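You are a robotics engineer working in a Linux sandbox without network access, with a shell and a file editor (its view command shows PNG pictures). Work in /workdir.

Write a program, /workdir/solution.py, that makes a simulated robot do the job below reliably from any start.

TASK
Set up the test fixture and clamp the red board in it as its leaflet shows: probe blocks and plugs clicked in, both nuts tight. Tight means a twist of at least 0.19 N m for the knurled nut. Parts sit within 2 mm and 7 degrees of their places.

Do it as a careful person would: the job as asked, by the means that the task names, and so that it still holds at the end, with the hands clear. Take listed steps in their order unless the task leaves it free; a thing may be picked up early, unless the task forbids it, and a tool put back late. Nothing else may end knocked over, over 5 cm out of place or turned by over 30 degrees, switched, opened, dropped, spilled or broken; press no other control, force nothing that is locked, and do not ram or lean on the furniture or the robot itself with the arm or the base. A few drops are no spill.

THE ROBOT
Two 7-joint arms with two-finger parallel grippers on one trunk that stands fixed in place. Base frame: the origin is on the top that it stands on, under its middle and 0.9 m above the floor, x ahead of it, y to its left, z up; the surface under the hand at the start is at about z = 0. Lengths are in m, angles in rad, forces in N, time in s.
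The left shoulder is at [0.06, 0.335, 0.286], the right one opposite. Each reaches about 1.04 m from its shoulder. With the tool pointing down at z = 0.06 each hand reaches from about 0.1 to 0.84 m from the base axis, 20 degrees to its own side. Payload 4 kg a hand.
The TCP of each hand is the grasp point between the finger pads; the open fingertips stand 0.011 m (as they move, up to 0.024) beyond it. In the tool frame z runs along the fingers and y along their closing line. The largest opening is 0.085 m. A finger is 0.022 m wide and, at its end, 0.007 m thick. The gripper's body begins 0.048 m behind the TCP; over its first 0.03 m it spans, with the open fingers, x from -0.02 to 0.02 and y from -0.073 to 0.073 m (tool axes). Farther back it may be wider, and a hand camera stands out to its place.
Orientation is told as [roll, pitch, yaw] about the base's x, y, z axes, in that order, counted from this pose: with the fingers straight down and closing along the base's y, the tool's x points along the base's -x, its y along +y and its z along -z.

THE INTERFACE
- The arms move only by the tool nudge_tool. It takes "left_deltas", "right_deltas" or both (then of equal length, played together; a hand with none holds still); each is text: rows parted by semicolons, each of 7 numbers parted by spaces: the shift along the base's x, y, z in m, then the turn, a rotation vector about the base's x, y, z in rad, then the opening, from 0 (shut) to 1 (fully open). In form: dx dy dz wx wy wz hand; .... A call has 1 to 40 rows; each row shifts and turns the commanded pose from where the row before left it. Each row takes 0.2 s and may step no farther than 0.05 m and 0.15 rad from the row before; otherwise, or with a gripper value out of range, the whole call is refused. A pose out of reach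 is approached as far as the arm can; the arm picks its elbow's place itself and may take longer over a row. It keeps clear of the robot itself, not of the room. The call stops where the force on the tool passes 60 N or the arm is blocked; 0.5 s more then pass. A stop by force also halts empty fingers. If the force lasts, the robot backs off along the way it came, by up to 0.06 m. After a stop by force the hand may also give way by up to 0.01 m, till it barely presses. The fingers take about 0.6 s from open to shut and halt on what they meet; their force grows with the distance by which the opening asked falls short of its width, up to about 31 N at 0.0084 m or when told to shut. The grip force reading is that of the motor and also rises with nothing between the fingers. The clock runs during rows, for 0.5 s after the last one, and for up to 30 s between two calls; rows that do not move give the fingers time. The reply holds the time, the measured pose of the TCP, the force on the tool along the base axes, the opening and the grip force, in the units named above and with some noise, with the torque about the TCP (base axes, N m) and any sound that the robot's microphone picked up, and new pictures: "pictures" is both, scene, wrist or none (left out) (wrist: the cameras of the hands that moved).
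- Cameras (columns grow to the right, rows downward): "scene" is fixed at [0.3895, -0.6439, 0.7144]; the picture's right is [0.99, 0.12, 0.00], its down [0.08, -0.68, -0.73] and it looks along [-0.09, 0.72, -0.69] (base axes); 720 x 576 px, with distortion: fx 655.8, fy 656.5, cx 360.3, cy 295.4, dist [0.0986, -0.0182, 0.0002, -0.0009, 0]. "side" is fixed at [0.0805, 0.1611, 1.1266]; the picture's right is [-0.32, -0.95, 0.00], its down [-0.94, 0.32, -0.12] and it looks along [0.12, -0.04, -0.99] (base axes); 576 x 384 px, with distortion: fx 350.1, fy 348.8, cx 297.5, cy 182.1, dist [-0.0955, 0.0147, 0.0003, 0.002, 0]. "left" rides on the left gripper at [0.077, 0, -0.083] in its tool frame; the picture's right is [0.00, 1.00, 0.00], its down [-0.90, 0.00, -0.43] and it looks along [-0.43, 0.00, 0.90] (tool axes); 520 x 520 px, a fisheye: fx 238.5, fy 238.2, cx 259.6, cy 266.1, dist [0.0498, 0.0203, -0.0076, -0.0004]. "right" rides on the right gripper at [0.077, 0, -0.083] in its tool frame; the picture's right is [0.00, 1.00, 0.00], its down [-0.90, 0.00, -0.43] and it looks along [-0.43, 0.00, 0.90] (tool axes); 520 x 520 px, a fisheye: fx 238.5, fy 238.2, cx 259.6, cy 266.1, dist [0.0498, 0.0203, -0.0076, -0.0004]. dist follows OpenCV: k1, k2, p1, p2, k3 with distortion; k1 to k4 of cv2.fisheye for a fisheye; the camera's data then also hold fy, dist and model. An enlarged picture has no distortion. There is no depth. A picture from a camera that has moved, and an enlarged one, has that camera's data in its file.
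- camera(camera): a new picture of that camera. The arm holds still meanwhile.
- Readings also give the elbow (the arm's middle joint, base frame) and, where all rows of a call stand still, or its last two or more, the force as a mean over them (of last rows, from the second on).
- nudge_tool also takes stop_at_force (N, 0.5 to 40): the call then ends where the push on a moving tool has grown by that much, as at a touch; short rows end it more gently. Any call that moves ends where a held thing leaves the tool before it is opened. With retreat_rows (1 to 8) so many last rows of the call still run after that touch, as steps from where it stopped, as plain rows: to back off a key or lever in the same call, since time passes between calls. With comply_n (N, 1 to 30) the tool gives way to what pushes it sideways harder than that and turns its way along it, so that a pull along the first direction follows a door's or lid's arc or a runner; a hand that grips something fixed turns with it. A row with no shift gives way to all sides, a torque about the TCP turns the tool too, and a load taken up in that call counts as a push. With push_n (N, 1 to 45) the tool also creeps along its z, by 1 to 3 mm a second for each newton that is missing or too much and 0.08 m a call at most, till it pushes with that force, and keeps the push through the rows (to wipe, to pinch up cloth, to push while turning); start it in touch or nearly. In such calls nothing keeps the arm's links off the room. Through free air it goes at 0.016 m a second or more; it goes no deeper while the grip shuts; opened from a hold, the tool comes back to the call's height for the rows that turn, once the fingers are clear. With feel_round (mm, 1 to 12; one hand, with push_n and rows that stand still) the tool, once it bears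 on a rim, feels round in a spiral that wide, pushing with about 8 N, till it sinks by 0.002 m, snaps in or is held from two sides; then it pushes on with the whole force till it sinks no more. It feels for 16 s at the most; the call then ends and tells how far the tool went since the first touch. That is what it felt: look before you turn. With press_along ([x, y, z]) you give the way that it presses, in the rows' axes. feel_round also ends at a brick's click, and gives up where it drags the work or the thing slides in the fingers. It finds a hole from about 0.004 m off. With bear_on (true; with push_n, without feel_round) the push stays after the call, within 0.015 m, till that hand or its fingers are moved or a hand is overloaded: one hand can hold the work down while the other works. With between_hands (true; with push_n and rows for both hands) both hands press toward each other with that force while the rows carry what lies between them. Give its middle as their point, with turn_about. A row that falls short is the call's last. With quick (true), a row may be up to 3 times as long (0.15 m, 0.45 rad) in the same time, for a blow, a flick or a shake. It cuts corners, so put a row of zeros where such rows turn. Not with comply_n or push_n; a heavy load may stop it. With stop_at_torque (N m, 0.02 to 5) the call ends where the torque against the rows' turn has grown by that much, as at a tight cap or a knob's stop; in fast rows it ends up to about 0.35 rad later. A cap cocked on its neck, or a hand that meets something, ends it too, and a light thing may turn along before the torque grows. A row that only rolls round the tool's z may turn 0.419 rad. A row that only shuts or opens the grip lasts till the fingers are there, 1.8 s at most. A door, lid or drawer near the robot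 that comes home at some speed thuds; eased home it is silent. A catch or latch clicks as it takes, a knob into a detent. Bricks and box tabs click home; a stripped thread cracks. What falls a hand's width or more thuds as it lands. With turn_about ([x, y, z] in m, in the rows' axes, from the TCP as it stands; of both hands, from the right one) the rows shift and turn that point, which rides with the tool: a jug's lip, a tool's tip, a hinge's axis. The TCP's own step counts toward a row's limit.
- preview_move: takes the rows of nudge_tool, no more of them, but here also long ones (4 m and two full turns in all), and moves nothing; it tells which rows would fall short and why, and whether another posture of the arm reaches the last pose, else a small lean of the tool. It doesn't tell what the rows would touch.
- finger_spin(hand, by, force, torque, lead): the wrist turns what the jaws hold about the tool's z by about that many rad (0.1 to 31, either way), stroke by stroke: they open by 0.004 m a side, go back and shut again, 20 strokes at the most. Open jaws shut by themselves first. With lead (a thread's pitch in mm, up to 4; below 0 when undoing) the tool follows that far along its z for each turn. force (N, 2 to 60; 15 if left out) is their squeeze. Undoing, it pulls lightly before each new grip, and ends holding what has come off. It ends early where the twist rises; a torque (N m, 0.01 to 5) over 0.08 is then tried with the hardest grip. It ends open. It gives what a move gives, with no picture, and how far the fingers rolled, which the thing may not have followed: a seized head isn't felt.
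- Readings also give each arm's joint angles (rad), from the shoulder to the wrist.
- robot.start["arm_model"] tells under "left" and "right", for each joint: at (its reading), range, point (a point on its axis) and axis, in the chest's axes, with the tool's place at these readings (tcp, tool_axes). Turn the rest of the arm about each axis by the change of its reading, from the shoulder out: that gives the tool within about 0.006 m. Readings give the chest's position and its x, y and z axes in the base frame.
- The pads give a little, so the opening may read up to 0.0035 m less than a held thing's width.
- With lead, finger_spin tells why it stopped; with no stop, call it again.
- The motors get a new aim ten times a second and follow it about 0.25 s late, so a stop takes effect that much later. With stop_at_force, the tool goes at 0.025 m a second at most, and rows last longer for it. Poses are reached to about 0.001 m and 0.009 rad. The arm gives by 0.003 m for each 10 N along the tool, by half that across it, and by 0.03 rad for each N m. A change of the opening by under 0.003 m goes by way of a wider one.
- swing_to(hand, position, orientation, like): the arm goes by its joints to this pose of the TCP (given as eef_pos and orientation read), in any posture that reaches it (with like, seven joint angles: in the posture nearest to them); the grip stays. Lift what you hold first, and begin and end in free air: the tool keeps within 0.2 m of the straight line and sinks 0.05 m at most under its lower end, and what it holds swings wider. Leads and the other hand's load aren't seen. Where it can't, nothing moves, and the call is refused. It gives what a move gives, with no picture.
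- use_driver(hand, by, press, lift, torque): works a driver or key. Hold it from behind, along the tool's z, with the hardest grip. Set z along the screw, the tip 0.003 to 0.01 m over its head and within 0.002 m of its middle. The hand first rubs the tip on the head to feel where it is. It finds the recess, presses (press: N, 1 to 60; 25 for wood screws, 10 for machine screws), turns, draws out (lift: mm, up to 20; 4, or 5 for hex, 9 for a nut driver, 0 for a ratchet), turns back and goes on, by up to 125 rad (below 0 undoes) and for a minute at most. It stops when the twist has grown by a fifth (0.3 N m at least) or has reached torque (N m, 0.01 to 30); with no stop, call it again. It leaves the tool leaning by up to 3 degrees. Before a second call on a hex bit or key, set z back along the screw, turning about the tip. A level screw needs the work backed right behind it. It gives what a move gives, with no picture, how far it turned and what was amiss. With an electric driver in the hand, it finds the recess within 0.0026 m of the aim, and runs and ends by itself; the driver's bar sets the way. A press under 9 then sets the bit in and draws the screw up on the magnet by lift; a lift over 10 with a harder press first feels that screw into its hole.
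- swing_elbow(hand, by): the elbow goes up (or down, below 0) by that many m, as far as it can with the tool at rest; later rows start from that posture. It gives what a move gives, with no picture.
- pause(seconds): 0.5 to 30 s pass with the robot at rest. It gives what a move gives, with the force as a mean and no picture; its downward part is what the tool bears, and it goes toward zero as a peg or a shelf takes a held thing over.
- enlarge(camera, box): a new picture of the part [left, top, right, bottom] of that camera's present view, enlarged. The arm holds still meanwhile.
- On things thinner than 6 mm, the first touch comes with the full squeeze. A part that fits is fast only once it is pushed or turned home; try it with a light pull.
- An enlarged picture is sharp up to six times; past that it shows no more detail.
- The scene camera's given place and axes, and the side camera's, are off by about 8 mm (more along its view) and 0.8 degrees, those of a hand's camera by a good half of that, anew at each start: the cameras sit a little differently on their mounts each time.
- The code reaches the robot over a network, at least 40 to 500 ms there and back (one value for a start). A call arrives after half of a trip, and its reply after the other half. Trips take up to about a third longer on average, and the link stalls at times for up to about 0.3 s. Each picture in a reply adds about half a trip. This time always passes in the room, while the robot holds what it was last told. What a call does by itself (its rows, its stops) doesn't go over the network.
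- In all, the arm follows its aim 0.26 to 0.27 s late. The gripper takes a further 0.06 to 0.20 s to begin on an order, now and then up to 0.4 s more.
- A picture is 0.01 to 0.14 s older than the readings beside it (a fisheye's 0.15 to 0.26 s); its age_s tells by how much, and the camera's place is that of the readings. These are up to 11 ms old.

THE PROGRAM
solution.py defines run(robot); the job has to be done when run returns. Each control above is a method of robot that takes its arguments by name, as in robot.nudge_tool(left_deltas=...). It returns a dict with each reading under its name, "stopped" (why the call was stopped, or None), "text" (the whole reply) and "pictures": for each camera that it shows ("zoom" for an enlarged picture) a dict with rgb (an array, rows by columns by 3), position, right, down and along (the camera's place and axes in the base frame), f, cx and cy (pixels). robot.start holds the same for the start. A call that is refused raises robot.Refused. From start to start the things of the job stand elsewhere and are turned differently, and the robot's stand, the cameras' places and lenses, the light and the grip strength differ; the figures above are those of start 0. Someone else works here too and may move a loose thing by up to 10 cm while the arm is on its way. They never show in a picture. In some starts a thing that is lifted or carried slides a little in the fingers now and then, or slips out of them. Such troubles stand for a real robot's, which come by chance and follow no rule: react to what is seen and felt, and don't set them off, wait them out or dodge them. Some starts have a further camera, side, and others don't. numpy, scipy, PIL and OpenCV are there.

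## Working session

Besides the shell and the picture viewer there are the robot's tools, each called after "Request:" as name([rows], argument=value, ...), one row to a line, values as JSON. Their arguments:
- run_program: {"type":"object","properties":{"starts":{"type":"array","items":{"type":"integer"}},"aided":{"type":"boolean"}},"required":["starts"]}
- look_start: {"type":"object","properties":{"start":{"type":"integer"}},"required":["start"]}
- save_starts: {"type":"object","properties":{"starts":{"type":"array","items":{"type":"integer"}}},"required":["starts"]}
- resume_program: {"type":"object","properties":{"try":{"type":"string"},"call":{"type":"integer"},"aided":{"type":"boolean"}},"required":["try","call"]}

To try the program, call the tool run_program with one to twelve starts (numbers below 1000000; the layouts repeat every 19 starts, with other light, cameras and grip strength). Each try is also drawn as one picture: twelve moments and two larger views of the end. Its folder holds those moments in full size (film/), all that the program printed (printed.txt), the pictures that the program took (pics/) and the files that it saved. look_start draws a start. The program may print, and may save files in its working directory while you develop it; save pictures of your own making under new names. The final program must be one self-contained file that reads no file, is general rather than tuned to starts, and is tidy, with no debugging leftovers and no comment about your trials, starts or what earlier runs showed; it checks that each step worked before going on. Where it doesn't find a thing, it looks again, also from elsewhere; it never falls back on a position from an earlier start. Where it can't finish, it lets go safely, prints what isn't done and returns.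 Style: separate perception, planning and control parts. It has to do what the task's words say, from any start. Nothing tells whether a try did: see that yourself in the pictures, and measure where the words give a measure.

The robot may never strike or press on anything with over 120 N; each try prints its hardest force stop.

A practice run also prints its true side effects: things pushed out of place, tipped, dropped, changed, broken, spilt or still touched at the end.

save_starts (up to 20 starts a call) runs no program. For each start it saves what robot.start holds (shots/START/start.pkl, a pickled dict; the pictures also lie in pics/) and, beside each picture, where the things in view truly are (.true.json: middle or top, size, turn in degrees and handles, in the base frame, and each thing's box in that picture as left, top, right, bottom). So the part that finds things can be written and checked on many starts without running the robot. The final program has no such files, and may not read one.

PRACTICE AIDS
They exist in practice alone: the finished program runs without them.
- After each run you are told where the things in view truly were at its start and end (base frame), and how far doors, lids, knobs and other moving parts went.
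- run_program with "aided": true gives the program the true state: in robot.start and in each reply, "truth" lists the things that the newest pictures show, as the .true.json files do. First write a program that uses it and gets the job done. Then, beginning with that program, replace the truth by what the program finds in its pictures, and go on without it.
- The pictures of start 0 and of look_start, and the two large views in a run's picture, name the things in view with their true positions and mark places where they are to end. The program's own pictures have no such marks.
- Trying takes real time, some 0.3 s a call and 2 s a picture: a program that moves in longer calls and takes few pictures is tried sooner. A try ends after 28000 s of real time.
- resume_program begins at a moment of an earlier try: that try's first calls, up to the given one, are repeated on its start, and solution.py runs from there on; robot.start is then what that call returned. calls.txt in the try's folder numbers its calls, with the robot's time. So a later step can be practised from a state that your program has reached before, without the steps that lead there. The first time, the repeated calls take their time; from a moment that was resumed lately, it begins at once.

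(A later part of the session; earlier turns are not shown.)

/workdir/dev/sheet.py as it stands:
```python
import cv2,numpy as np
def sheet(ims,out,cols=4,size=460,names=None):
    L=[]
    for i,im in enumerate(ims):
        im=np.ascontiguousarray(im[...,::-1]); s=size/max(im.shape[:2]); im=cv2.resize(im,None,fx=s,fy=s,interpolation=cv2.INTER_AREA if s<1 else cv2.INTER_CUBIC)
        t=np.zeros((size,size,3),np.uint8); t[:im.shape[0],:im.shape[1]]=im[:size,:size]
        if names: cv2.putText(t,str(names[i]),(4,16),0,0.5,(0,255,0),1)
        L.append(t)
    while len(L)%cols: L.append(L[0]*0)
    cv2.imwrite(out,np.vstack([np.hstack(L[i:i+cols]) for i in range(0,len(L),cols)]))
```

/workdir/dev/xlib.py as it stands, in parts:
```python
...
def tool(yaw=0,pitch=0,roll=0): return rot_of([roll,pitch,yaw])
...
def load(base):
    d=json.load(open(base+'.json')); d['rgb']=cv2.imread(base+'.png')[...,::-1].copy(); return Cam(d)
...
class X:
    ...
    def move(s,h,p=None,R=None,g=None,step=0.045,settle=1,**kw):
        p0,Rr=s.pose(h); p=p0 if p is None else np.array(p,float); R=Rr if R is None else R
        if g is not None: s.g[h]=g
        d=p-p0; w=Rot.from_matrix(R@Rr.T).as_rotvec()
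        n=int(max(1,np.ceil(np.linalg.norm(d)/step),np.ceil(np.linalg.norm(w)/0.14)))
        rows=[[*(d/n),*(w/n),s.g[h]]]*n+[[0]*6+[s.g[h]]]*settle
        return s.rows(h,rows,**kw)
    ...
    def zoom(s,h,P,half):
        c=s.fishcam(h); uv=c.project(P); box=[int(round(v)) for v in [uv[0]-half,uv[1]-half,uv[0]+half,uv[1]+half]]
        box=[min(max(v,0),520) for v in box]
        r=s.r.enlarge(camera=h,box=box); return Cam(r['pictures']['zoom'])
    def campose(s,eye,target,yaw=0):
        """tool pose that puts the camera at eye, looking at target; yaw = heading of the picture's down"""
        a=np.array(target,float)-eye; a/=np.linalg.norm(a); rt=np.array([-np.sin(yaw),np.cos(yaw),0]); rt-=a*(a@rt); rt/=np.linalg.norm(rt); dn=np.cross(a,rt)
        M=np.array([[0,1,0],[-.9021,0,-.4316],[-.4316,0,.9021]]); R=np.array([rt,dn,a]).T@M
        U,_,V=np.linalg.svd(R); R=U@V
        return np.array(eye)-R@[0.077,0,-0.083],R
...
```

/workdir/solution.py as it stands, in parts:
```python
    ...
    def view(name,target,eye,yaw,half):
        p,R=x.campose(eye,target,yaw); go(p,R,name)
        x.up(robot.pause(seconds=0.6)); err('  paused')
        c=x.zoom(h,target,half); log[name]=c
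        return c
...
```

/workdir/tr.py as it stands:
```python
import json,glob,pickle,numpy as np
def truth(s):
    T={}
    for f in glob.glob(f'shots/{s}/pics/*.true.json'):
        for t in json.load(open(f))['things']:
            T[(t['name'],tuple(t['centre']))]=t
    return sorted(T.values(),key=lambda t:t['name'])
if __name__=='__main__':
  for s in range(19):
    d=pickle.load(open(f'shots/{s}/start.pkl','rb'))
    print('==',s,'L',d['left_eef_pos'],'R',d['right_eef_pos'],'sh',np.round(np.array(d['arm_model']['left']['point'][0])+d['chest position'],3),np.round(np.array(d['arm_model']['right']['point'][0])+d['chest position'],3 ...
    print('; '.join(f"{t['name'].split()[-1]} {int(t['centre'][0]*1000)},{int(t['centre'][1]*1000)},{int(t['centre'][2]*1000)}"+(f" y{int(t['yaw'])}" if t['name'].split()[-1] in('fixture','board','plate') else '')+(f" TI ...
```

View /workdir/pics/a.png

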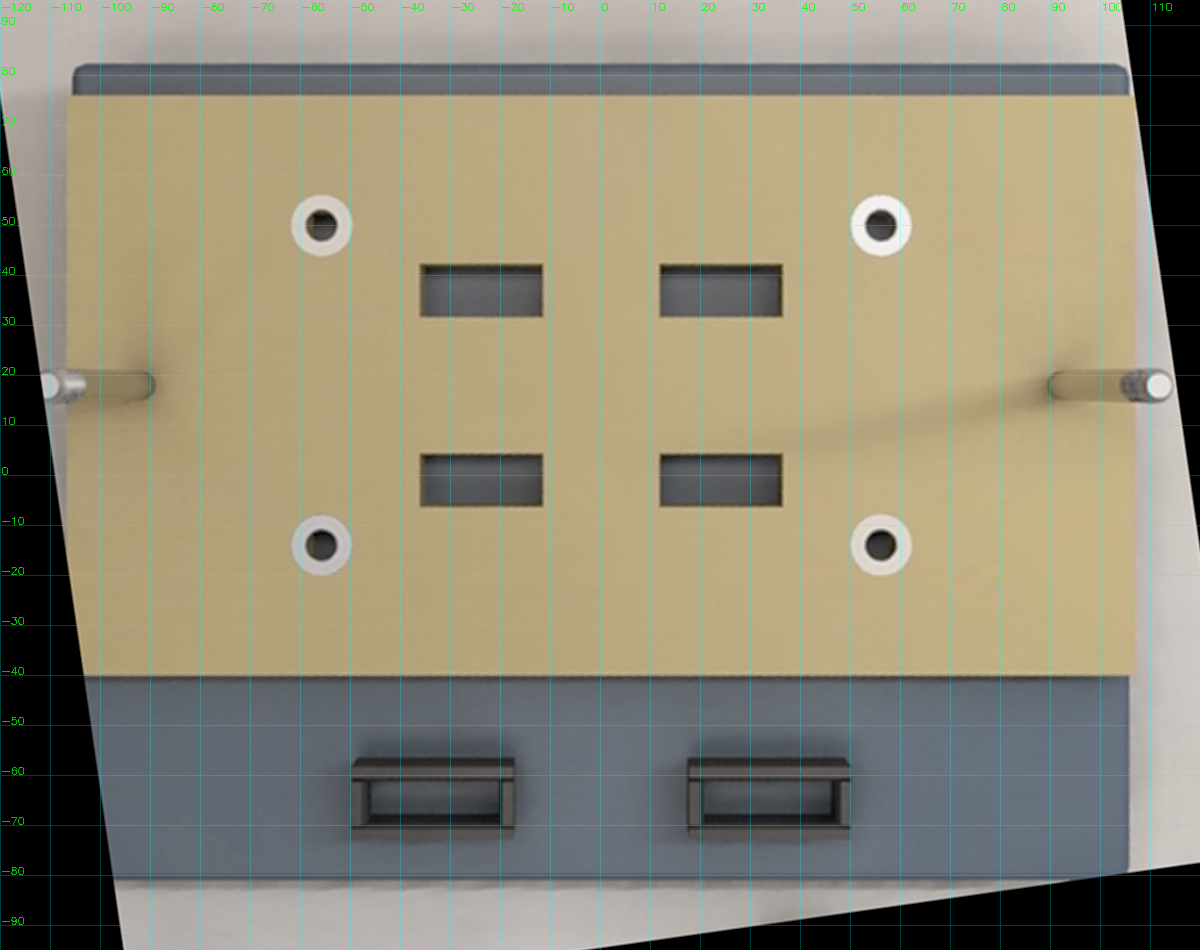

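View /workdir/pics/b.png

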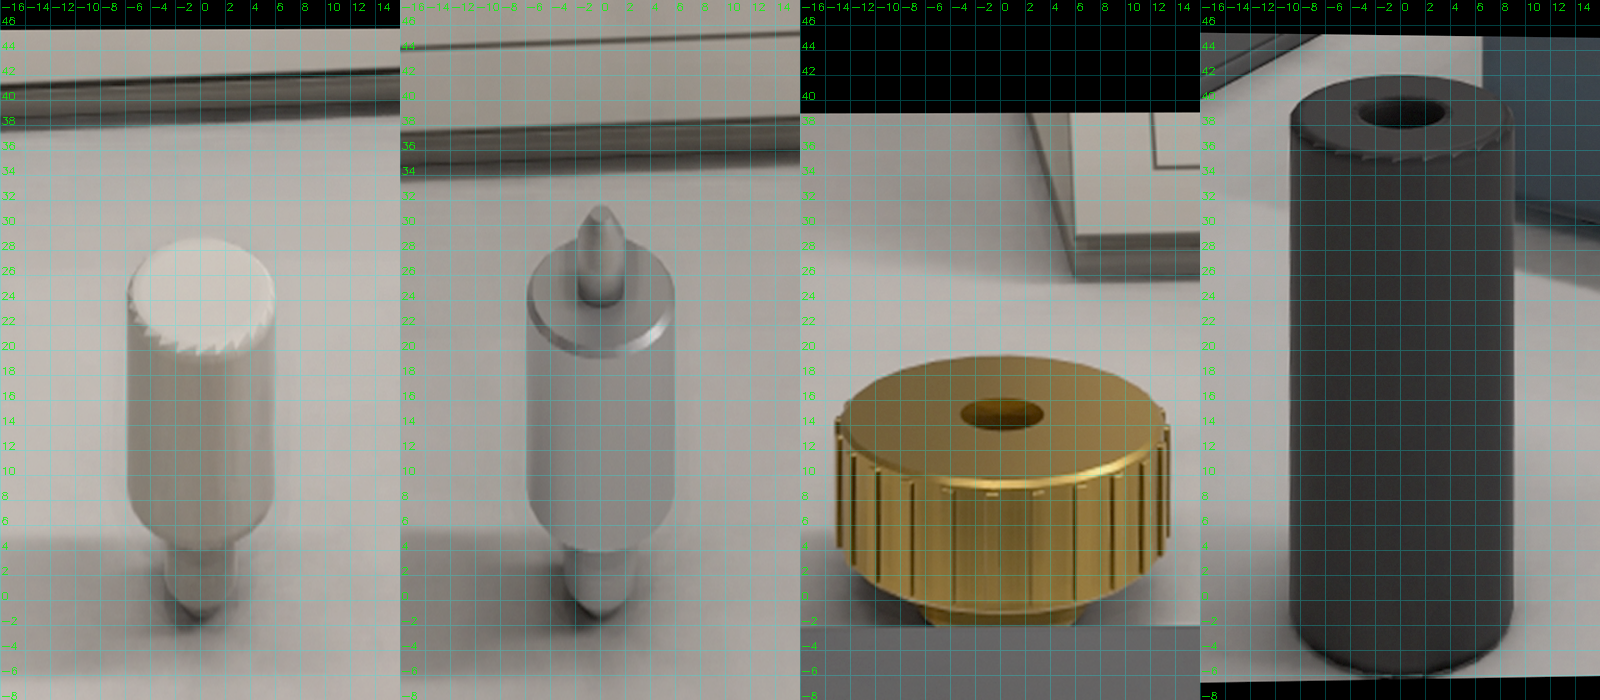

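```bash
mkdir -p /workdir/src; cd /workdir
cat > src/a_base.py <<'E'
"""Set up the bed-of-nails test fixture and clamp the red board in it.

The file has these parts: geometry, the things of the job, perception, planning, control and the job itself.
Lengths are in metres and poses are 4 x 4 matrices in the robot's base frame, unless a comment says otherwise.
"""
import itertools
from dataclasses import dataclass, field

import cv2
import numpy as np
from scipy.optimize import least_squares
from scipy.spatial.transform import Rotation

# ======================================================================================================================
# Geometry
# ======================================================================================================================

MM = 0.001
X, Y, Z = np.eye(3)


def unit(v):
    return v / (np.linalg.norm(v, axis=-1, keepdims=True) + 1e-12)


def turn(vector):
    """The rotation matrix of a rotation vector."""
    return cv2.Rodrigues(np.asarray(vector, float))[0]


def turn_vector(rotation):
    return Rotation.from_matrix(rotation).as_rotvec()


def turn_onto(a, b):
    """The smallest rotation that takes the unit vector a to the unit vector b."""
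    axis = np.cross(a, b)
    if np.linalg.norm(axis) < 1e-9:
        axis = np.cross(a, X if abs(a[0]) < 0.9 else Y)
    return turn(unit(axis) * np.arccos(np.clip(a @ b, -1, 1)))


def frame(position=(0, 0, 0), rotation=np.eye(3)):
    pose = np.eye(4)
    pose[:3, :3], pose[:3, 3] = rotation, position
    return pose


def inverse(pose):
    return frame(-pose[:3, :3].T @ pose[:3, 3], pose[:3, :3].T)


def apply(pose, points):
    return np.asarray(points) @ pose[:3, :3].T + pose[:3, 3]


def shifted(pose, step):
    return frame(pose[:3, 3] + step, pose[:3, :3])


def heading(vector):
    return np.arctan2(vector[..., 1], vector[..., 0])


def tilt(pose):
    """The angle between a pose's z axis and the vertical."""
    return np.arccos(np.clip(pose[2, 2], -1, 1))


def gap(a, b):
    """The distance and the angle between two poses."""
    return np.linalg.norm(a[:3, 3] - b[:3, 3]), np.linalg.norm(turn_vector(a[:3, :3] @ b[:3, :3].T))


class Shape:
    """A rigid body of upright boxes and cylinders with flat marks on it, given in millimetres.

    boxes, panes: (x, y, foot, top, length, width); panes are see-through.  rounds: (x, y, foot, top, radius).
    circles: (x, y, z, radius).  oblongs: (x, y, z, length, width).  pitch: the spacing of points on its edges.
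    """

    def __init__(self, boxes=(), rounds=(), panes=(), circles=(), oblongs=(), pitch=1.5):
        self.boxes, self.panes = (np.reshape(b, (-1, 6)) * MM for b in (boxes, panes))
        self.rounds = np.reshape(rounds, (-1, 5)) * MM
        self.pitch = pitch * MM
        pieces, hull = [], []
        for x, y, foot, top, length, width in [*self.boxes, *self.panes]:
            low, high = self._corners(x, y, foot, length, width), self._corners(x, y, top, length, width)
            pieces += self._loop(low) + self._loop(high) + [self._line(a, b) for a, b in zip(low, high)]
            hull += [low, high]
        for x, y, foot, top, radius in self.rounds:
            rims = [self._circle(x, y, z, radius) for z in (foot, top)]
            pieces += rims
            hull += [points for points, _ in rims]
        pieces += [self._circle(*c) for c in np.reshape(circles, (-1, 4)) * MM]
        for oblong in np.reshape(oblongs, (-1, 5)) * MM:
            pieces += self._loop(self._corners(*oblong))
        self.points, self.tangents = (np.vstack(a) for a in zip(*pieces))
        self.hull = np.vstack(hull)
        self.middle = (self.hull.min(0) + self.hull.max(0)) / 2
        self.reach = np.linalg.norm(self.hull - self.middle, axis=1).max()

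    @staticmethod
    def _corners(x, y, z, length, width):
        return np.array([[x + a * length / 2, y + b * width / 2, z] for a, b in ((-1, -1), (1, -1), (1, 1), (-1, 1))])

    def _line(self, a, b):
        n = int(np.clip(round(np.linalg.norm(b - a) / self.pitch), 1, 24))
        return a + np.outer((np.arange(n) + 0.5) / n, b - a), np.tile(unit(b - a), (n, 1))

    def _loop(self, corners):
        return [self._line(a, b) for a, b in zip(corners, np.roll(corners, -1, 0))]

    def _circle(self, x, y, z, radius):
        angles = np.linspace(0, 2 * np.pi, max(12, round(2 * np.pi * radius / self.pitch)), endpoint=False)
        out = np.c_[np.cos(angles), np.sin(angles), 0 * angles]
        return [x, y, z] + radius * out, np.cross(Z, out)

    def edges(self, eye):
        """Points and tangents of the edges and outlines that are in view from the eye (all in the shape's frame)."""
        pieces = [(self.points, self.tangents)]
        for x, y, foot, top, radius in self.rounds:
            to_eye = eye - [x, y, 0]
            spread = np.arccos(min(1, radius / (np.hypot(*to_eye[:2]) + 1e-9)))
            for angle in heading(to_eye) + np.array([-spread, spread]):
                side = np.array([x + radius * np.cos(angle), y + radius * np.sin(angle), 0])
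                pieces.append(self._line(side + foot * Z, side + top * Z))
        points, tangents = (np.vstack(a) for a in zip(*pieces))
        keep = ~self.hides(points, eye) & (np.abs((tangents * unit(eye - points)).sum(1)) < 0.93)
        return points[keep], tangents[keep]

    def hides(self, points, eye, margin=-0.1 * MM):
        """Which points have the shape, grown by the margin, between themselves and the eye."""
        way = eye - points + 1e-12
        hidden = np.zeros(len(points), bool)
        for x, y, foot, top, length, width in self.boxes:
            low = (np.array([x - length / 2, y - width / 2, foot]) - margin - points) / way
            high = (np.array([x + length / 2, y + width / 2, top]) + margin - points) / way
            hidden |= np.minimum(low, high).max(1).clip(0) < np.maximum(low, high).min(1).clip(None, 1)
        for x, y, foot, top, radius in self.rounds:
            low, high = (foot - margin - points[:, 2]) / way[:, 2], (top + margin - points[:, 2]) / way[:, 2]
            first, last = np.minimum(low, high).clip(0), np.maximum(low, high).clip(None, 1)
            off, flat = points[:, :2] - [x, y], way[:, :2]
            nearest = np.clip(-(off * flat).sum(1) / (flat * flat).sum(1), first, last)
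            hidden |= (first < last) & (np.linalg.norm(off + nearest[:, None] * flat, axis=1) < radius + margin)
        return hidden

    def distance(self, points):
        """The signed distance of points (in the shape's frame) from its surface."""
        x, y, z = np.moveaxis(points, -1, 0)
        excesses = [(abs(x - b[0]) - b[4] / 2, abs(y - b[1]) - b[5] / 2, np.maximum(b[2] - z, z - b[3]))
                    for b in [*self.boxes, *self.panes]]
        excesses += [(np.hypot(x - r[0], y - r[1]) - r[4], np.maximum(r[2] - z, z - r[3])) for r in self.rounds]
        nearest = np.full(x.shape, np.inf)
        for excess in map(np.array, excesses):
            nearest = np.minimum(nearest, np.sqrt((excess.clip(0) ** 2).sum(0)) + excess.max(0).clip(None, 0))
        return nearest

    def resting(self, rotation, x, y, level=0.0):
        """The pose with this rotation in which the middle is over (x, y) and the lowest point is at the level."""
        middle = rotation @ self.middle
        return frame([x - middle[0], y - middle[1], level - (self.hull @ rotation[2]).min()], rotation)
E
cat > src/c_view.py <<'E'


# ======================================================================================================================
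# Perception: pictures, and fitting shapes to their edges
# ======================================================================================================================

class View:
    """A picture with its camera.  cover lists the (shape, pose) pairs that may stand in front of things."""

    def __init__(self, picture, mount=np.eye(4), cover=()):
        left, _, right = np.linalg.svd(np.array([picture[k] for k in ("right", "down", "along")]).T)
        self.given = frame(picture["position"], left @ right)
        self.pose = self.given @ mount
        self.focal = np.array([picture["f"], picture.get("fy", picture["f"])])
        self.centre = np.array([picture["cx"], picture["cy"]])
        self.fisheye = np.array(picture["dist"], float) if picture.get("model") == "fisheye" else None
        self.rgb = picture["rgb"]
        self.cover = list(cover)
        self._tensors = {}

    @property
    def eye(self):
        return self.pose[:3, 3]

    def project(self, points):
        local = (points - self.eye) @ self.pose[:3, :3]
        if self.fisheye is None:
            return local[..., :2] / np.maximum(local[..., 2:], 1e-3) * self.focal + self.centre
        off = np.linalg.norm(local[..., :2], axis=-1, keepdims=True) + 1e-12
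        angle = np.arctan2(off, local[..., 2:])
        bent = angle * np.polyval([*self.fisheye[::-1], 1], np.minimum(angle, 1.5) ** 2)
        return local[..., :2] / off * bent * self.focal + self.centre

    def rays(self, pixels):
        flat = (np.asarray(pixels, float) - self.centre) / self.focal
        if self.fisheye is None:
            return unit(np.concatenate([flat, np.ones_like(flat[..., :1])], -1)) @ self.pose[:3, :3].T
        angles = np.linspace(0, 1.5, 300)
        angle = np.interp(np.linalg.norm(flat, axis=-1, keepdims=True),
                          angles * np.polyval([*self.fisheye[::-1], 1], angles ** 2), angles)
        return np.concatenate([unit(flat) * np.sin(angle), np.cos(angle)], -1) @ self.pose[:3, :3].T

    def on_level(self, pixels, level):
        rays = self.rays(pixels)
        return self.eye + rays * ((level - self.eye[2]) / np.minimum(rays[..., 2:], -1e-3))

    def pixel_size(self, point):
        return np.linalg.norm(point - self.eye) / self.focal[0]

    def shows(self, points, border=3):
        """Which points are inside the picture and not covered."""
        pixels = self.project(points)
        shown = ((pixels > border) & (pixels < np.array(self.rgb.shape[1::-1]) - 1 - border)).all(-1)
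        if self.fisheye is not None:
            shown &= np.linalg.norm(pixels - self.centre, axis=-1) < 0.55 * len(self.rgb)
        for shape, pose in self.cover:
            back = inverse(pose)
            shown[shown] = ~shape.hides(apply(back, points[shown]), apply(back, self.eye), margin=0.5 * MM)
        return shown

    def sample(self, image, pixels):
        flat = pixels.reshape(-1, pixels.shape[-2], 2).astype(np.float32)
        values = cv2.remap(image, flat, None, cv2.INTER_LINEAR, borderMode=cv2.BORDER_REPLICATE)
        return values.reshape(*pixels.shape[:-1], *image.shape[2:])

    def tensor(self, blur):
        """Products of the colour gradients (xx, xy, yy) at this blur, and the contrast that counts as an edge."""
        if blur not in self._tensors:
            image = cv2.GaussianBlur(np.log(self.rgb.astype(np.float32) + 25), (0, 0), blur)
            gx, gy = (cv2.Sobel(image, -1, *order, scale=blur / 8) for order in ((1, 0), (0, 1)))
            products = np.dstack([(gx * gx).mean(2), (gx * gy).mean(2), (gy * gy).mean(2)])
            noise = np.sqrt(np.percentile(products[::4, ::4, 0] + products[::4, ::4, 2], 40))
            self._tensors[blur] = products, max(0.008, 2.5 * noise)
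        return self._tensors[blur]

    def contrast(self, pixels, normals, blur):
        """The contrast across the normals at the pixels, in units of what counts as an edge."""
        products, threshold = self.tensor(blur)
        xx, xy, yy = np.moveaxis(self.sample(products, pixels), -1, 0)
        u, v = normals[..., 0], normals[..., 1]
        across = np.maximum(xx * u * u + 2 * xy * u * v + yy * v * v, 0)
        return np.maximum(np.sqrt(across) - np.sqrt(np.maximum(xx + yy - across, 0)), 0) / threshold


class Outline:
    """The points of a shape's edges that a view shows, with the picture's edges that lie beside them."""

    def __init__(self, view, shape, pose):
        points, tangents = shape.edges(apply(inverse(pose), view.eye))
        shown = view.shows(apply(pose, points))
        self.view, self.points, self.share = view, points[shown], shown.mean()
        self.pixels = view.project(apply(pose, self.points))
        along = unit(view.project(apply(pose, self.points + 1e-4 * tangents[shown])) - self.pixels)
        self.normals = along[:, ::-1] * [1, -1]

    def probe(self, reach):
        """Finds the picture's edges within reach (in pixels) of each point: their offsets and their weights."""
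        blur = 1.0 if reach < 14 else 2.0
        steps = np.arange(-np.ceil(reach / blur) - 1, np.ceil(reach / blur) + 2) * blur
        profile = self.view.contrast(self.pixels[:, None] + steps[:, None] * self.normals[:, None],
                                     self.normals[:, None], blur)
        before, here, after = profile[:, :-2], profile[:, 1:-1], profile[:, 2:]
        self.offsets = steps[1:-1] + blur * np.clip(0.5 * (after - before) / np.maximum(2 * here - before - after, 1e-6), -1, 1)
        self.weights = np.where((here > before) & (here >= after), here ** 2 / (1 + here ** 2), 0)
        self.strengths = self.weights * (1 + 0.3 * np.log1p(here))

    def moved(self, pose):
        return ((self.view.project(apply(pose, self.points)) - self.pixels) * self.normals).sum(1)

    def pull(self, pose, spread):
        """For each point, how far the picture's edges pull it along its normal, and how firmly."""
        misses = self.offsets - self.moved(pose)[:, None]
        shares = self.strengths * np.exp(-0.5 * (misses / spread) ** 2)
        total = shares.sum(1)
        return (shares * misses).sum(1) / (total + 1e-9), total / (total + 0.2)

    def support(self, spread):
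        return (self.weights * np.exp(-0.5 * (self.offsets / spread) ** 2)).max(1)


@dataclass
class Fit:
    """A fitted pose, the share of the shape's edges that the pictures bear out, and how many points were in view."""
    pose: np.ndarray
    score: float = 0.0
    count: int = 0


def outlines(views, shape, pose):
    return [o for o in (Outline(view, shape, pose) for view in views) if len(o.points) >= 8]


def nudged(shape, pose, step):
    """The pose shifted by step[:3] and turned about the shape's middle by step[3:]."""
    middle, rotation = apply(pose, shape.middle), turn(step[3:])
    return frame(middle + step[:3] + rotation @ (pose[:3, 3] - middle), rotation @ pose[:3, :3])


def rate(views, shape, pose):
    supports = [np.zeros(0)]
    for outline in outlines(views, shape, pose):
        spread = max(0.9, 0.3 * MM / outline.view.pixel_size(apply(pose, shape.middle)))
        outline.probe(min(13.0, 3 * spread))
        supports.append(outline.support(spread))
    supports = np.concatenate(supports)
    return Fit(pose, supports.sum() / (len(supports) + 5), len(supports))


def refine(views, shape, pose, freedom, reach=2 * MM, axes=np.eye(3)):
    """Fits the shape to the edges in the views, starting within reach of the pose.

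    freedom gives the likely size of its shifts along, and of its turns about, the three axes.
    """
    basis = np.kron(np.eye(2), axes) * freedom
    step, start = np.zeros(6), pose
    for size in (reach / 2, reach / 5, 0.15 * MM):
        found = outlines(views, shape, pose)
        spreads, slopes = [], []
        for outline in found:
            spreads.append(max(0.8, size / outline.view.pixel_size(apply(pose, shape.middle))))
            outline.probe(3 * spreads[-1])
            slopes.append(np.array([outline.moved(nudged(shape, start, basis @ (step + 0.01 * e))) / 0.01
                                    for e in np.eye(6)]).T)
        for _ in range(5):
            normal, right = np.eye(6), -step
            for outline, spread, slope in zip(found, spreads, slopes):
                pull, firmness = outline.pull(pose, spread)
                weighted = slope.T * firmness * min(1, 40 / len(pull)) / spread ** 2
                normal, right = normal + weighted @ slope, right + weighted @ pull
            step = step + np.linalg.solve(normal, right)
            pose = nudged(shape, start, basis @ step)
    return rate(views, shape, pose)


def slide(views, shape, pose, steps, grain):
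    """Scores the pose shifted by each of the steps, which are about grain apart."""
    total, count = np.zeros(len(steps)), 5
    for outline in outlines(views, shape, pose):
        middle = apply(pose, shape.middle)
        every = max(1, len(outline.points) // 70)
        blur = min((1.0, 2.0, 4.0), key=lambda b: abs(b - 0.5 * grain / outline.view.pixel_size(middle)))
        moves = outline.view.project(middle + steps) - outline.view.project(middle)
        contrast = outline.view.contrast(outline.pixels[::every] + moves[:, None], outline.normals[::every], blur)
        total += (contrast ** 2 / (2 + contrast ** 2)).sum(1)
        count += contrast.shape[1]
    return total / count


def grid(reach, grain, first=X, second=Y):
    line = np.arange(-round(reach / grain), round(reach / grain) + 1) * grain
    return np.array([a * first + b * second for a in line for b in line if np.hypot(a, b) <= reach + grain / 2])
E
cat > dev/dims.py <<'E'
import sys,pickle; sys.path.insert(0,'/workdir/dev')
exec(open('/workdir/src/a_base.py').read()+open('/workdir/src/c_view.py').read())
from sheet import sheet
def V(c): return View(dict(position=c.p,right=c.R[:,0],down=c.R[:,1],along=c.R[:,2],f=c.f,cx=c.c[0],cy=c.c[1],rgb=c.rgb))
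def draw(v,shape,pose,im=None):
    im=np.clip((v.rgb/255.)**0.7*270,0,255).astype(np.uint8) if im is None else im
    o=Outline(v,shape,pose)
    for u in o.pixels: cv2.circle(im,(int(u[0]*16),int(u[1]*16)),14,(0,255,0),-1,cv2.LINE_AA,4)
    return im
def fitdims(views,make,d,pose,free,keys,sizes=(1,0.6,0.4,0.25,0.2,0.15),dof=(0,1,5)):
    """coordinate ascent on the support of the dims"""
    d=dict(d)
    for size in sizes:
        pose=refine(views,make(d),pose,free,reach=size*2*MM).pose
        for k in keys:
            vals=d[k]+np.linspace(-2,2,9)*size*0.6; sc=[]
            for v in vals:
                e=dict(d); e[k]=v; s=[]
                for o in outlines(views,make(e),pose):
                    sp=max(0.7,size*0.5*MM/o.view.pixel_size(pose[:3,3])); o.probe(min(13,3*sp)); s.append((o.strengths*np.exp(-.5*(o.offsets/sp)**2)).max(1))
                sc.append(np.concatenate(s).mean())
            d[k]=round(vals[np.argmax(sc)],2)
    return d,refine(views,make(d),pose,free)
E
cat > dev/t1.py <<'E'
exec(open('/workdir/dev/dims.py').read())
import time
log=pickle.load(open('dev/log5.pkl','rb'))
vs=[V(log[f'cal{i}']) for i in (0,1,2,3,6,8,9,11,12,13)]
def fx(d):
    return Shape(boxes=[(0,d['by'],0,d['bz'],d['bl'],d['bw']),(0,18,d['bz'],d['dz'],d['dl'],d['dw'])]+[(s*d['sx'],d['sy'],d['bz'],d['sz'],d['sl'],d['sw']) for s in(-1,1)],
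      rounds=[(s*d['tx'],18,d['dz'],d['tz'],3) for s in(-1,1)],circles=[(a*56,18+b*32,d['rz'],r) for a in(-1,1) for b in(-1,1) for r in (d['r0'],d['r1'])],
      oblongs=[(a*d['ox'],18+b*d['oy'],d['dz'],d['ol'],d['ow']) for a in(-1,1) for b in(-1,1)]+[(s*d['sx'],d['sy'],d['sz'],d['il'],d['iw']) for s in(-1,1)],pitch=3)
d=dict(by=0,bz=24,bl=220,bw=170,dz=35.5,dl=214,dw=116,sx=34,sy=-66,sz=31,sl=33,sw=13,tx=92,tz=95,rz=35.8,r0=3.1,r1=6,ox=24,oy=19,ol=24.6,ow=10.6,il=27,iw=8)
pose=frame([0.3623,0.1309,0],turn([0,0,-np.pi/2-0.0038]))
t=time.time(); f=refine(vs,fx(d),pose,[.002,.002,1e-6,1e-6,1e-6,.01]); print(time.time()-t,f.score)
d,f=fitdims(vs,fx,d,pose,[.002,.002,1e-6,1e-6,1e-6,.01],list(d),sizes=(1.5,1,0.5,0.25,0.15))
print({k:float(v) for k,v in d.items()},f)
sheet([draw(v,fx(d),f.pose) for v in (vs[1],vs[5],vs[9])],'pics/a.png',3,600)
E
time python3 dev/t1.py
```

```text
0.8329477310180664 0.6993671587556949
{'by': 0.0, 'bz': 23.92, 'bl': 219.16, 'bw': 169.14, 'dz': 35.72, 'dl': 213.74, 'dw': 116.0, 'sx': 34.07, 'sy': -66.29, 'sz': 33.16, 'sl': 33.04, 'sw': 13.5, 'tx': 91.9, 'tz': 93.36, 'rz': 35.84, 'r0': 3.0, 'r1': 6.08, 'ox': 23.96, 'oy': 18.95, 'ol': 24.52, 'ow': 10.52, 'il': 27.65, 'iw': 9.14} Fit(pose=array([[-3.77014109e-03,  9.99992893e-01,  8.20224959e-11,
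         3.62279181e-01],
       [-9.99992893e-01, -3.77014109e-03, -4.95919002e-10,
         1.30912318e-01],
       [-4.95606241e-10, -8.38915976e-11,  1.00000000e+00,
         8.07720789e-08],
       [ 0.00000000e+00,  0.00000000e+00,  0.00000000e+00,
         1.00000000e+00]]), score=np.float64(0.7753487693923693), count=5776)
real	0m40.381s
user	0m39.329s
sys	0m1.052s
```

View /workdir/pics/a.png

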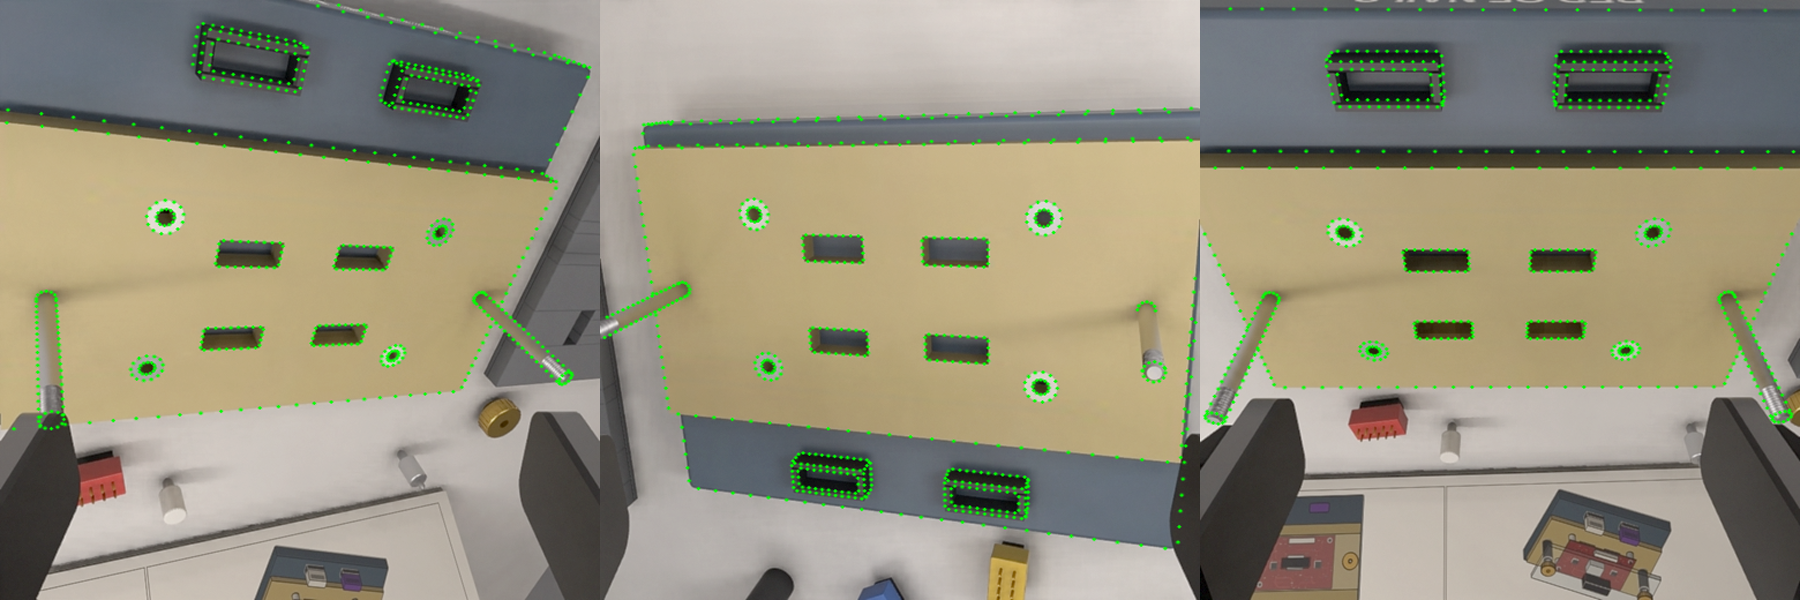

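```bash
cd /workdir; cat > solution.py <<'E'
import sys,time; sys.path.insert(0,'/workdir/dev')
from xlib import *
def run(robot):
    x=X(robot); h='right'; log={}; out=open('out.txt','w'); t0=time.time()
    def P(*a): print(*a,file=out,flush=True)
    def short(r): return ' | '.join(l for l in r['text'].split('\n') if not l.startswith(('left_','right_','chest')))
    def shot(n,t,half,hh='right'):
        try: log[n]=x.zoom(hh,t,half)
        except Exception as e: P(n,e)
        pickle.dump(log,open('log.pkl','wb'))
    def go(p,R,hh='right'):
        r=x.move(hh,p,R,settle=4); P('go',short(r),np.round((x.pose(hh)[0]-p)*1000,1),'real',round(time.time()-t0,1))
    for rows in ('0.5 0 0 0 0 0 1','0 0.5 -0.1 0 0 0 1','-0.2 0.3 -0.3 0 0 0 1;-0.1 0 0 0 0 0 1','0 0 0 0 0 2 1','-0.3 0 -0.3 0 0 0 1','0 0 0 0 0 -3 1;0 0 0 0 0 -2 1;0 0 -0.3 0 0 0 1','-0.2 -0.25 -0.3 0 0 0 1'):
        t=time.time(); r=robot.preview_move(right_deltas=rows); P(rows,'->',r,round(time.time()-t,2))
    # the gripper, seen by the other hand
    go([0.40,0.05,0.2],tool(0))
    G=np.array([0.40,0.05,0.30])
    p,R=x.campose([0.40,0.42,0.32],G,0); 
    go([0.40,0.40,0.32],tool(-np.pi/2,-0.9),'left')
    shot('grip_side',G,130,'left')
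    go([0.40,0.05,0.2],tool(-np.pi/2)); shot('grip_front',G,130,'left')
    x.move(h,g=0.2,settle=5); shot('grip_front_shut',G,130,'left'); x.move(h,g=1,settle=4)
    go([0.35,0.62,0.35],tool(0),'left')
    W=[0.196,-0.152,0.016]; U=[0.094,-0.25,0.016]
    go([0.33,-0.15,0.16],tool(0)); shot('w1',W,32); shot('u1',U,28); shot('b1',[0.162,-0.025,0.013],65)
    go([0.33,-0.15,0.10],tool(-3.1)); shot('w2',W,26); shot('u2',U,22); shot('b2',[0.162,-0.025,0.013],65)
    go([0.29,-0.1,0.08],tool(-2.3)); shot('w3',W,32); shot('u3',U,22)
    go([0.29,-0.1,0.13],tool(-1.57)); shot('b3',[0.162,-0.025,0.013],75); shot('p1',[0.418,-0.168,0.026],95)
    go([0.42,-0.15,0.2],tool(-0.24)); shot('p2',[0.418,-0.168,0.026],105); shot('p3',[0.418,-0.168,0.026],45); shot('p4',[0.395,-0.26,0.026],25)
    go([0.35,0.13,0.13],tool(0)); shot('s1',[0.296,0.13,0.03],80)
    go([0.35,0.13,0.36],tool(0,-0.5)); shot('l1',[0.68,0.11,0.13],130)
    go([0.45,-0.2,0.3],tool(0.6,-0.6)); shot('l2',[0.68,0.11,0.13],130)
    # fine positioning
    for T in ([0.40,0.1,0.15],[0.45,0.0,0.12],[0.3,0.2,0.14]):
        T=np.array(T); go(T+[0,0,0.03],tool(0))
        for i in range(5):
            x.move(h,T,tool(0),settle=1); q,S=x.pose(h); P('  fine',np.round((q-T)*1000,1),np.round(Rot.from_matrix(S@tool(0).T).as_rotvec()*1000))
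    P('real',time.time()-t0,'sim',x.last['t'])
E
```

```text
(no output)
```

Request:
run_program(starts=[0])

```text
start 0: the program ran to its end; ended at 66 s after 58 calls; force stops 0; side effects: none; picture: runs/006_start0/film.png
truly, at the start (base frame, m): test fixture middle [0.362, 0.13, 0.047], turned -90.0 degrees; locating pin middle [0.187, 0.433, 0.016], turned 60.0 degrees; support post middle [0.52, 0.1, 0.012], turned -79.0 degrees; stop sleeve middle [0.211, 0.211, 0.02], turned 11.0 degrees; locating pin middle [0.522, 0.25, 0.016], turned 171.0 degrees; support post middle [0.122, 0.143, 0.012], turned 179.0 degrees; stop sleeve middle [0.577, 0.427, 0.02], turned -85.0 degrees; sensor board middle [0.162, -0.025, 0.013], turned -114.0 degrees; pressure plate middle [0.418, -0.168, 0.026], turned -104.0 degrees; probe block middle [0.499, 0.059, 0.012], turned -79.0 degrees; probe block middle [0.242, 0.089, 0.012], turned -4.0 degrees; probe block middle [0.213, 0.147, 0.012], turned -152.0 degrees; probe block middle [0.078, 0.244, 0.012], turned 33.0 degrees; knurled nut middle [0.491, 0.311, 0.008], turned 101.0 degrees; knurled nut middle [0.401, 0.398, 0.021], turned -65.0 degrees; coding plug middle [0.094, -0.25, 0.016], turned 29.0 degrees
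truly, at the end (base frame, m): test fixture middle [0.362, 0.13, 0.047], turned -90.0 degrees; locating pin middle [0.187, 0.433, 0.016], turned 60.0 degrees; support post middle [0.52, 0.1, 0.012], turned -79.0 degrees; stop sleeve middle [0.211, 0.211, 0.02], turned 11.0 degrees; locating pin middle [0.522, 0.25, 0.016], turned 171.0 degrees; support post middle [0.122, 0.143, 0.012], turned 179.0 degrees; stop sleeve middle [0.577, 0.427, 0.02], turned -85.0 degrees; sensor board middle [0.162, -0.025, 0.013], turned -114.0 degrees; pressure plate middle [0.418, -0.168, 0.026], turned -104.0 degrees; probe block middle [0.499, 0.059, 0.012], turned -79.0 degrees; probe block middle [0.242, 0.089, 0.012], turned -4.0 degrees; probe block middle [0.213, 0.147, 0.012], turned -152.0 degrees; probe block middle [0.078, 0.244, 0.012], turned 33.0 degrees; knurled nut middle [0.491, 0.311, 0.008], turned 101.0 degrees; knurled nut middle [0.401, 0.398, 0.021], turned -65.0 degrees; coding plug middle [0.094, -0.25, 0.016], turned 29.0 degrees
```

```bash
cd /workdir; cut -c1-700 runs/006_start0/out.txt;  cat > dev/t1.py <<'E'
import sys,glob,os,copy; sys.path.insert(0,'/workdir/dev')
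from xlib import *; from sheet import sheet
x=np.array([0.14,0.55,6.28,-2.91,4.86,3.05])*1e-3
def fix(c):
    d=copy.copy(c); d.p=c.p+c.R@x[:3]; d.R=c.R@Rot.from_rotvec(x[3:6]).as_matrix(); return d
log=pickle.load(open('runs/006_start0/log.pkl','rb'))
ks=list(log)
sheet([log[k].rgb[::-1,::-1] for k in ks],'pics/a.png',5,340,ks)
log={k:(c if k.startswith('grip') else fix(c)) for k,c in log.items()}
log.update({k:fix(c) for k,c in pickle.load(open('runs/004_start0/log.pkl','rb')).items()})
log.update(pickle.load(open('dev/log5.pkl','rb')))
pickle.dump(log,open('dev/all0.pkl','wb'))
E
python3 dev/t1.py
```

```text
0.5 0 0 0 0 0 1 -> {'stopped': None, 'text': 'right hand would fall short: row 1 (row 1: joint 6 at its end (1 is at the shoulder); short by 0.267 m and 0.0 rad; no clear posture reaches the last pose from here)', 'right hand would fall short': 'row 1 (row 1: joint 6 at its end (1 is at the shoulder); short by 0.267 m and 0.0 rad; no clear posture reaches the last pose from here)', 'pictures': {}} 0.6
0 0.5 -0.1 0 0 0 1 -> {'stopped': None, 'text': 'right hand would fall short: row 1 (row 1: joint 4 at its end (1 is at the shoulder); short by 0.232 m and 0.0 rad; no clear posture reaches the last pose from here)', 'right hand would fall short': 'row 1 (row 1: joint 4 at its end (1 is at the shoulder); short by 0.232 m and 0.0 rad; no clear posture reaches the last pose from here)', 'pictures': {}} 0.83
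-0.2 0.3 -0.3 0 0 0 1;-0.1 0 0 0 0 0 1 -> {'stopped': None, 'text': 'right hand would fall short: row 1, 2 (row 1: the arm would meet the other arm; short by 0.015 m and 0.0 rad; no clear posture reaches the last pose from here)', 'right hand would fall short': 'row 1, 2 (row 1: the arm would meet the other arm; short by 0.015 m and 0.0 rad; no clear posture reaches the last pose from here)', 'pictures': {}} 0.78
0 0 0 0 0 2 1 -> {'stopped': None, 'text': 'right hand would fall short: row 1 (row 1: joint 6, 7 at its end (1 is at the shoulder); short by 0.002 m and 0.384 rad; another posture of the arm reaches the last pose)', 'right hand would fall short': 'row 1 (row 1: joint 6, 7 at its end (1 is at the shoulder); short by 0.002 m and 0.384 rad; another posture of the arm reaches the last pose)', 'pictures': {}} 0.55
-0.3 0 -0.3 0 0 0 1 -> {'stopped': None, 'text': "right hand would fall short: row 1 (row 1: the arm would meet the robot's body; short by 0.024 m and 0.0 rad; no clear posture reaches the last pose from here; it does with the tool turned by [0.0, 0.262, 0.0] rad about the base axes)", 'right hand would fall short': "row 1 (row 1: the arm would meet the robot's body; short by 0.024 m and 0.0 rad; no clear posture reaches the last pose from here; it does with the tool turned by [0.0, 0.262, 0.0] rad about the base axes)", 'pictures': {}} 0.62
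0 0 0 0 0 -3 1;0 0 0 0 0 -2 1;0 0 -0.3 0 0 0 1 -> {'stopped': None, 'text': 'every row is in reach', 'every row is in reach': '', 'pictures': {}} 0.28
-0.2 -0.25 -0.3 0 0 0 1 -> {'stopped': None, 'text': 'right hand would fall short: row 1 (row 1: joint 4 at its end (1 is at the shoulder); short by 0.095 m and 0.0 rad; no clear posture reaches the last pose from here; it does with the tool turned by [-0.524, 0.0, 0.0] rad about the base axes)', 'right hand would fall short': 'row 1 (row 1: joint 4 at its end (1 is at the shoulder); short by 0.095 m and 0.0 rad; no clear posture reaches the last pose from here; it does with the tool turned by [-0.524, 0.0, 0.0] rad about the base axes)', 'pictures': {}} 0.53
go t: 2.8 | right joints allow a turn about the tool's z of: [6.109, -1.571] [-0.7 -2.2 -1.1] real 5.9
go t: 6.8 | left joints allow a turn about the tool's z of: [5.585, -2.618] [ 0.   0.7 -0.2] real 9.1
go t: 10.7 | right joints allow a turn about the tool's z of: [4.538, -3.142] [1.1 2.  1.7] real 15.2
go t: 19.4 | left joints allow a turn about the tool's z of: [5.411, -1.571] [-0.7 -0.3  0.2] real 24.2
go t: 23.2 | right joints allow a turn about the tool's z of: [6.283, -1.92] [ 1.3  2.1 -0.6] real 27.7
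go t: 29.7 | right joints allow a turn about the tool's z of: [3.84, -4.887] [-1.8 -0.7 -0.3] real 35.1
go t: 32.6 | right joints allow a turn about the tool's z of: [4.363, -4.189] [-0.3 -1.1 -1.1] real 40.6
go t: 35.4 | right joints allow a turn about the tool's z of: [5.236, -3.665] [0.4 0.5 0.4] real 44.3
go t: 39.0 | right joints allow a turn about the tool's z of: [6.283, -0.698] [0.4 0.4 0.8] real 49.2
go t: 42.2 | right joints allow a turn about the tool's z of: [5.934, -1.571] [-0.6 -3.3  0.7] real 55.8
go t: 44.9 | right joints allow a turn about the tool's z of: [5.411, -1.396] [-0.1  3.  -1.6] real 59.2
go t: 48.4 | right joints allow a turn about the tool's z of: [6.283, -0.698] [ 1.7  1.  -0.4] real 63.0
go t: 52.3 | right hand out of reach, approached as far as the arm can: row 6 (row 6: joint 1 at its end (1 is at the shoulder); short by 0.034 m and 0.087 rad) | right joints allow a turn about the tool's z of: [4.712, -1.396] [  15.1 -105.2   44.6] real 67.8
  fine [  15.1 -105.3   74.7] [  66. -201.  206.]
  fine [  15.1 -105.3   74.6] [  66. -201.  206.]
  fine [  15.1 -105.3   74.6] [  66. -201.  206.]
  fine [  15.1 -105.3   74.6] [  66. -201.  206.]
  fine [  15.1 -105.3   74.6] [  66. -201.  206.]
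go t: 57.0 | right hand out of reach, approached as far as the arm can: row 1 (row 1: joint 1 at its end (1 is at the shoulder); short by 0.025 m and 0.087 rad) | right joints allow a turn about the tool's z of: [4.712, -1.396] [-32.9  -5.9  73.8] real 72.2
  fine [-30.8  -5.7 101.1] [  72. -194.  186.]
  fine [-29.1  -5.3  98.7] [  73. -192.  180.]
  fine [-28.1  -6.4  96.8] [  72. -192.  169.]
  fine [-25.2  -6.7  91.2] [  72. -180.  162.]
  fine [-23.9  -6.4  89.8] [  71. -180.  153.]
go t: 61.6 | right hand out of reach, approached as far as the arm can: row 1 (row 1: joint 1 at its end (1 is at the shoulder); short by 0.04 m and 0.035 rad) | right joints allow a turn about the tool's z of: [4.712, -1.396] [ 126.  -206.5   39.8] real 76.8
  fine [ 126.9 -205.2   70.6] [  78. -180.  144.]
  fine [ 128.2 -204.3   70.8] [  78. -180.  144.]
  fine [ 127.6 -203.6   70.7] [  84. -178.  137.]
  fine [ 127.3 -202.2   70.5] [  84. -178.  137.]
  fine [ 127.2 -202.3   70.5] [  91. -180.  128.]
real 80.76181316375732 sim 65.5
```

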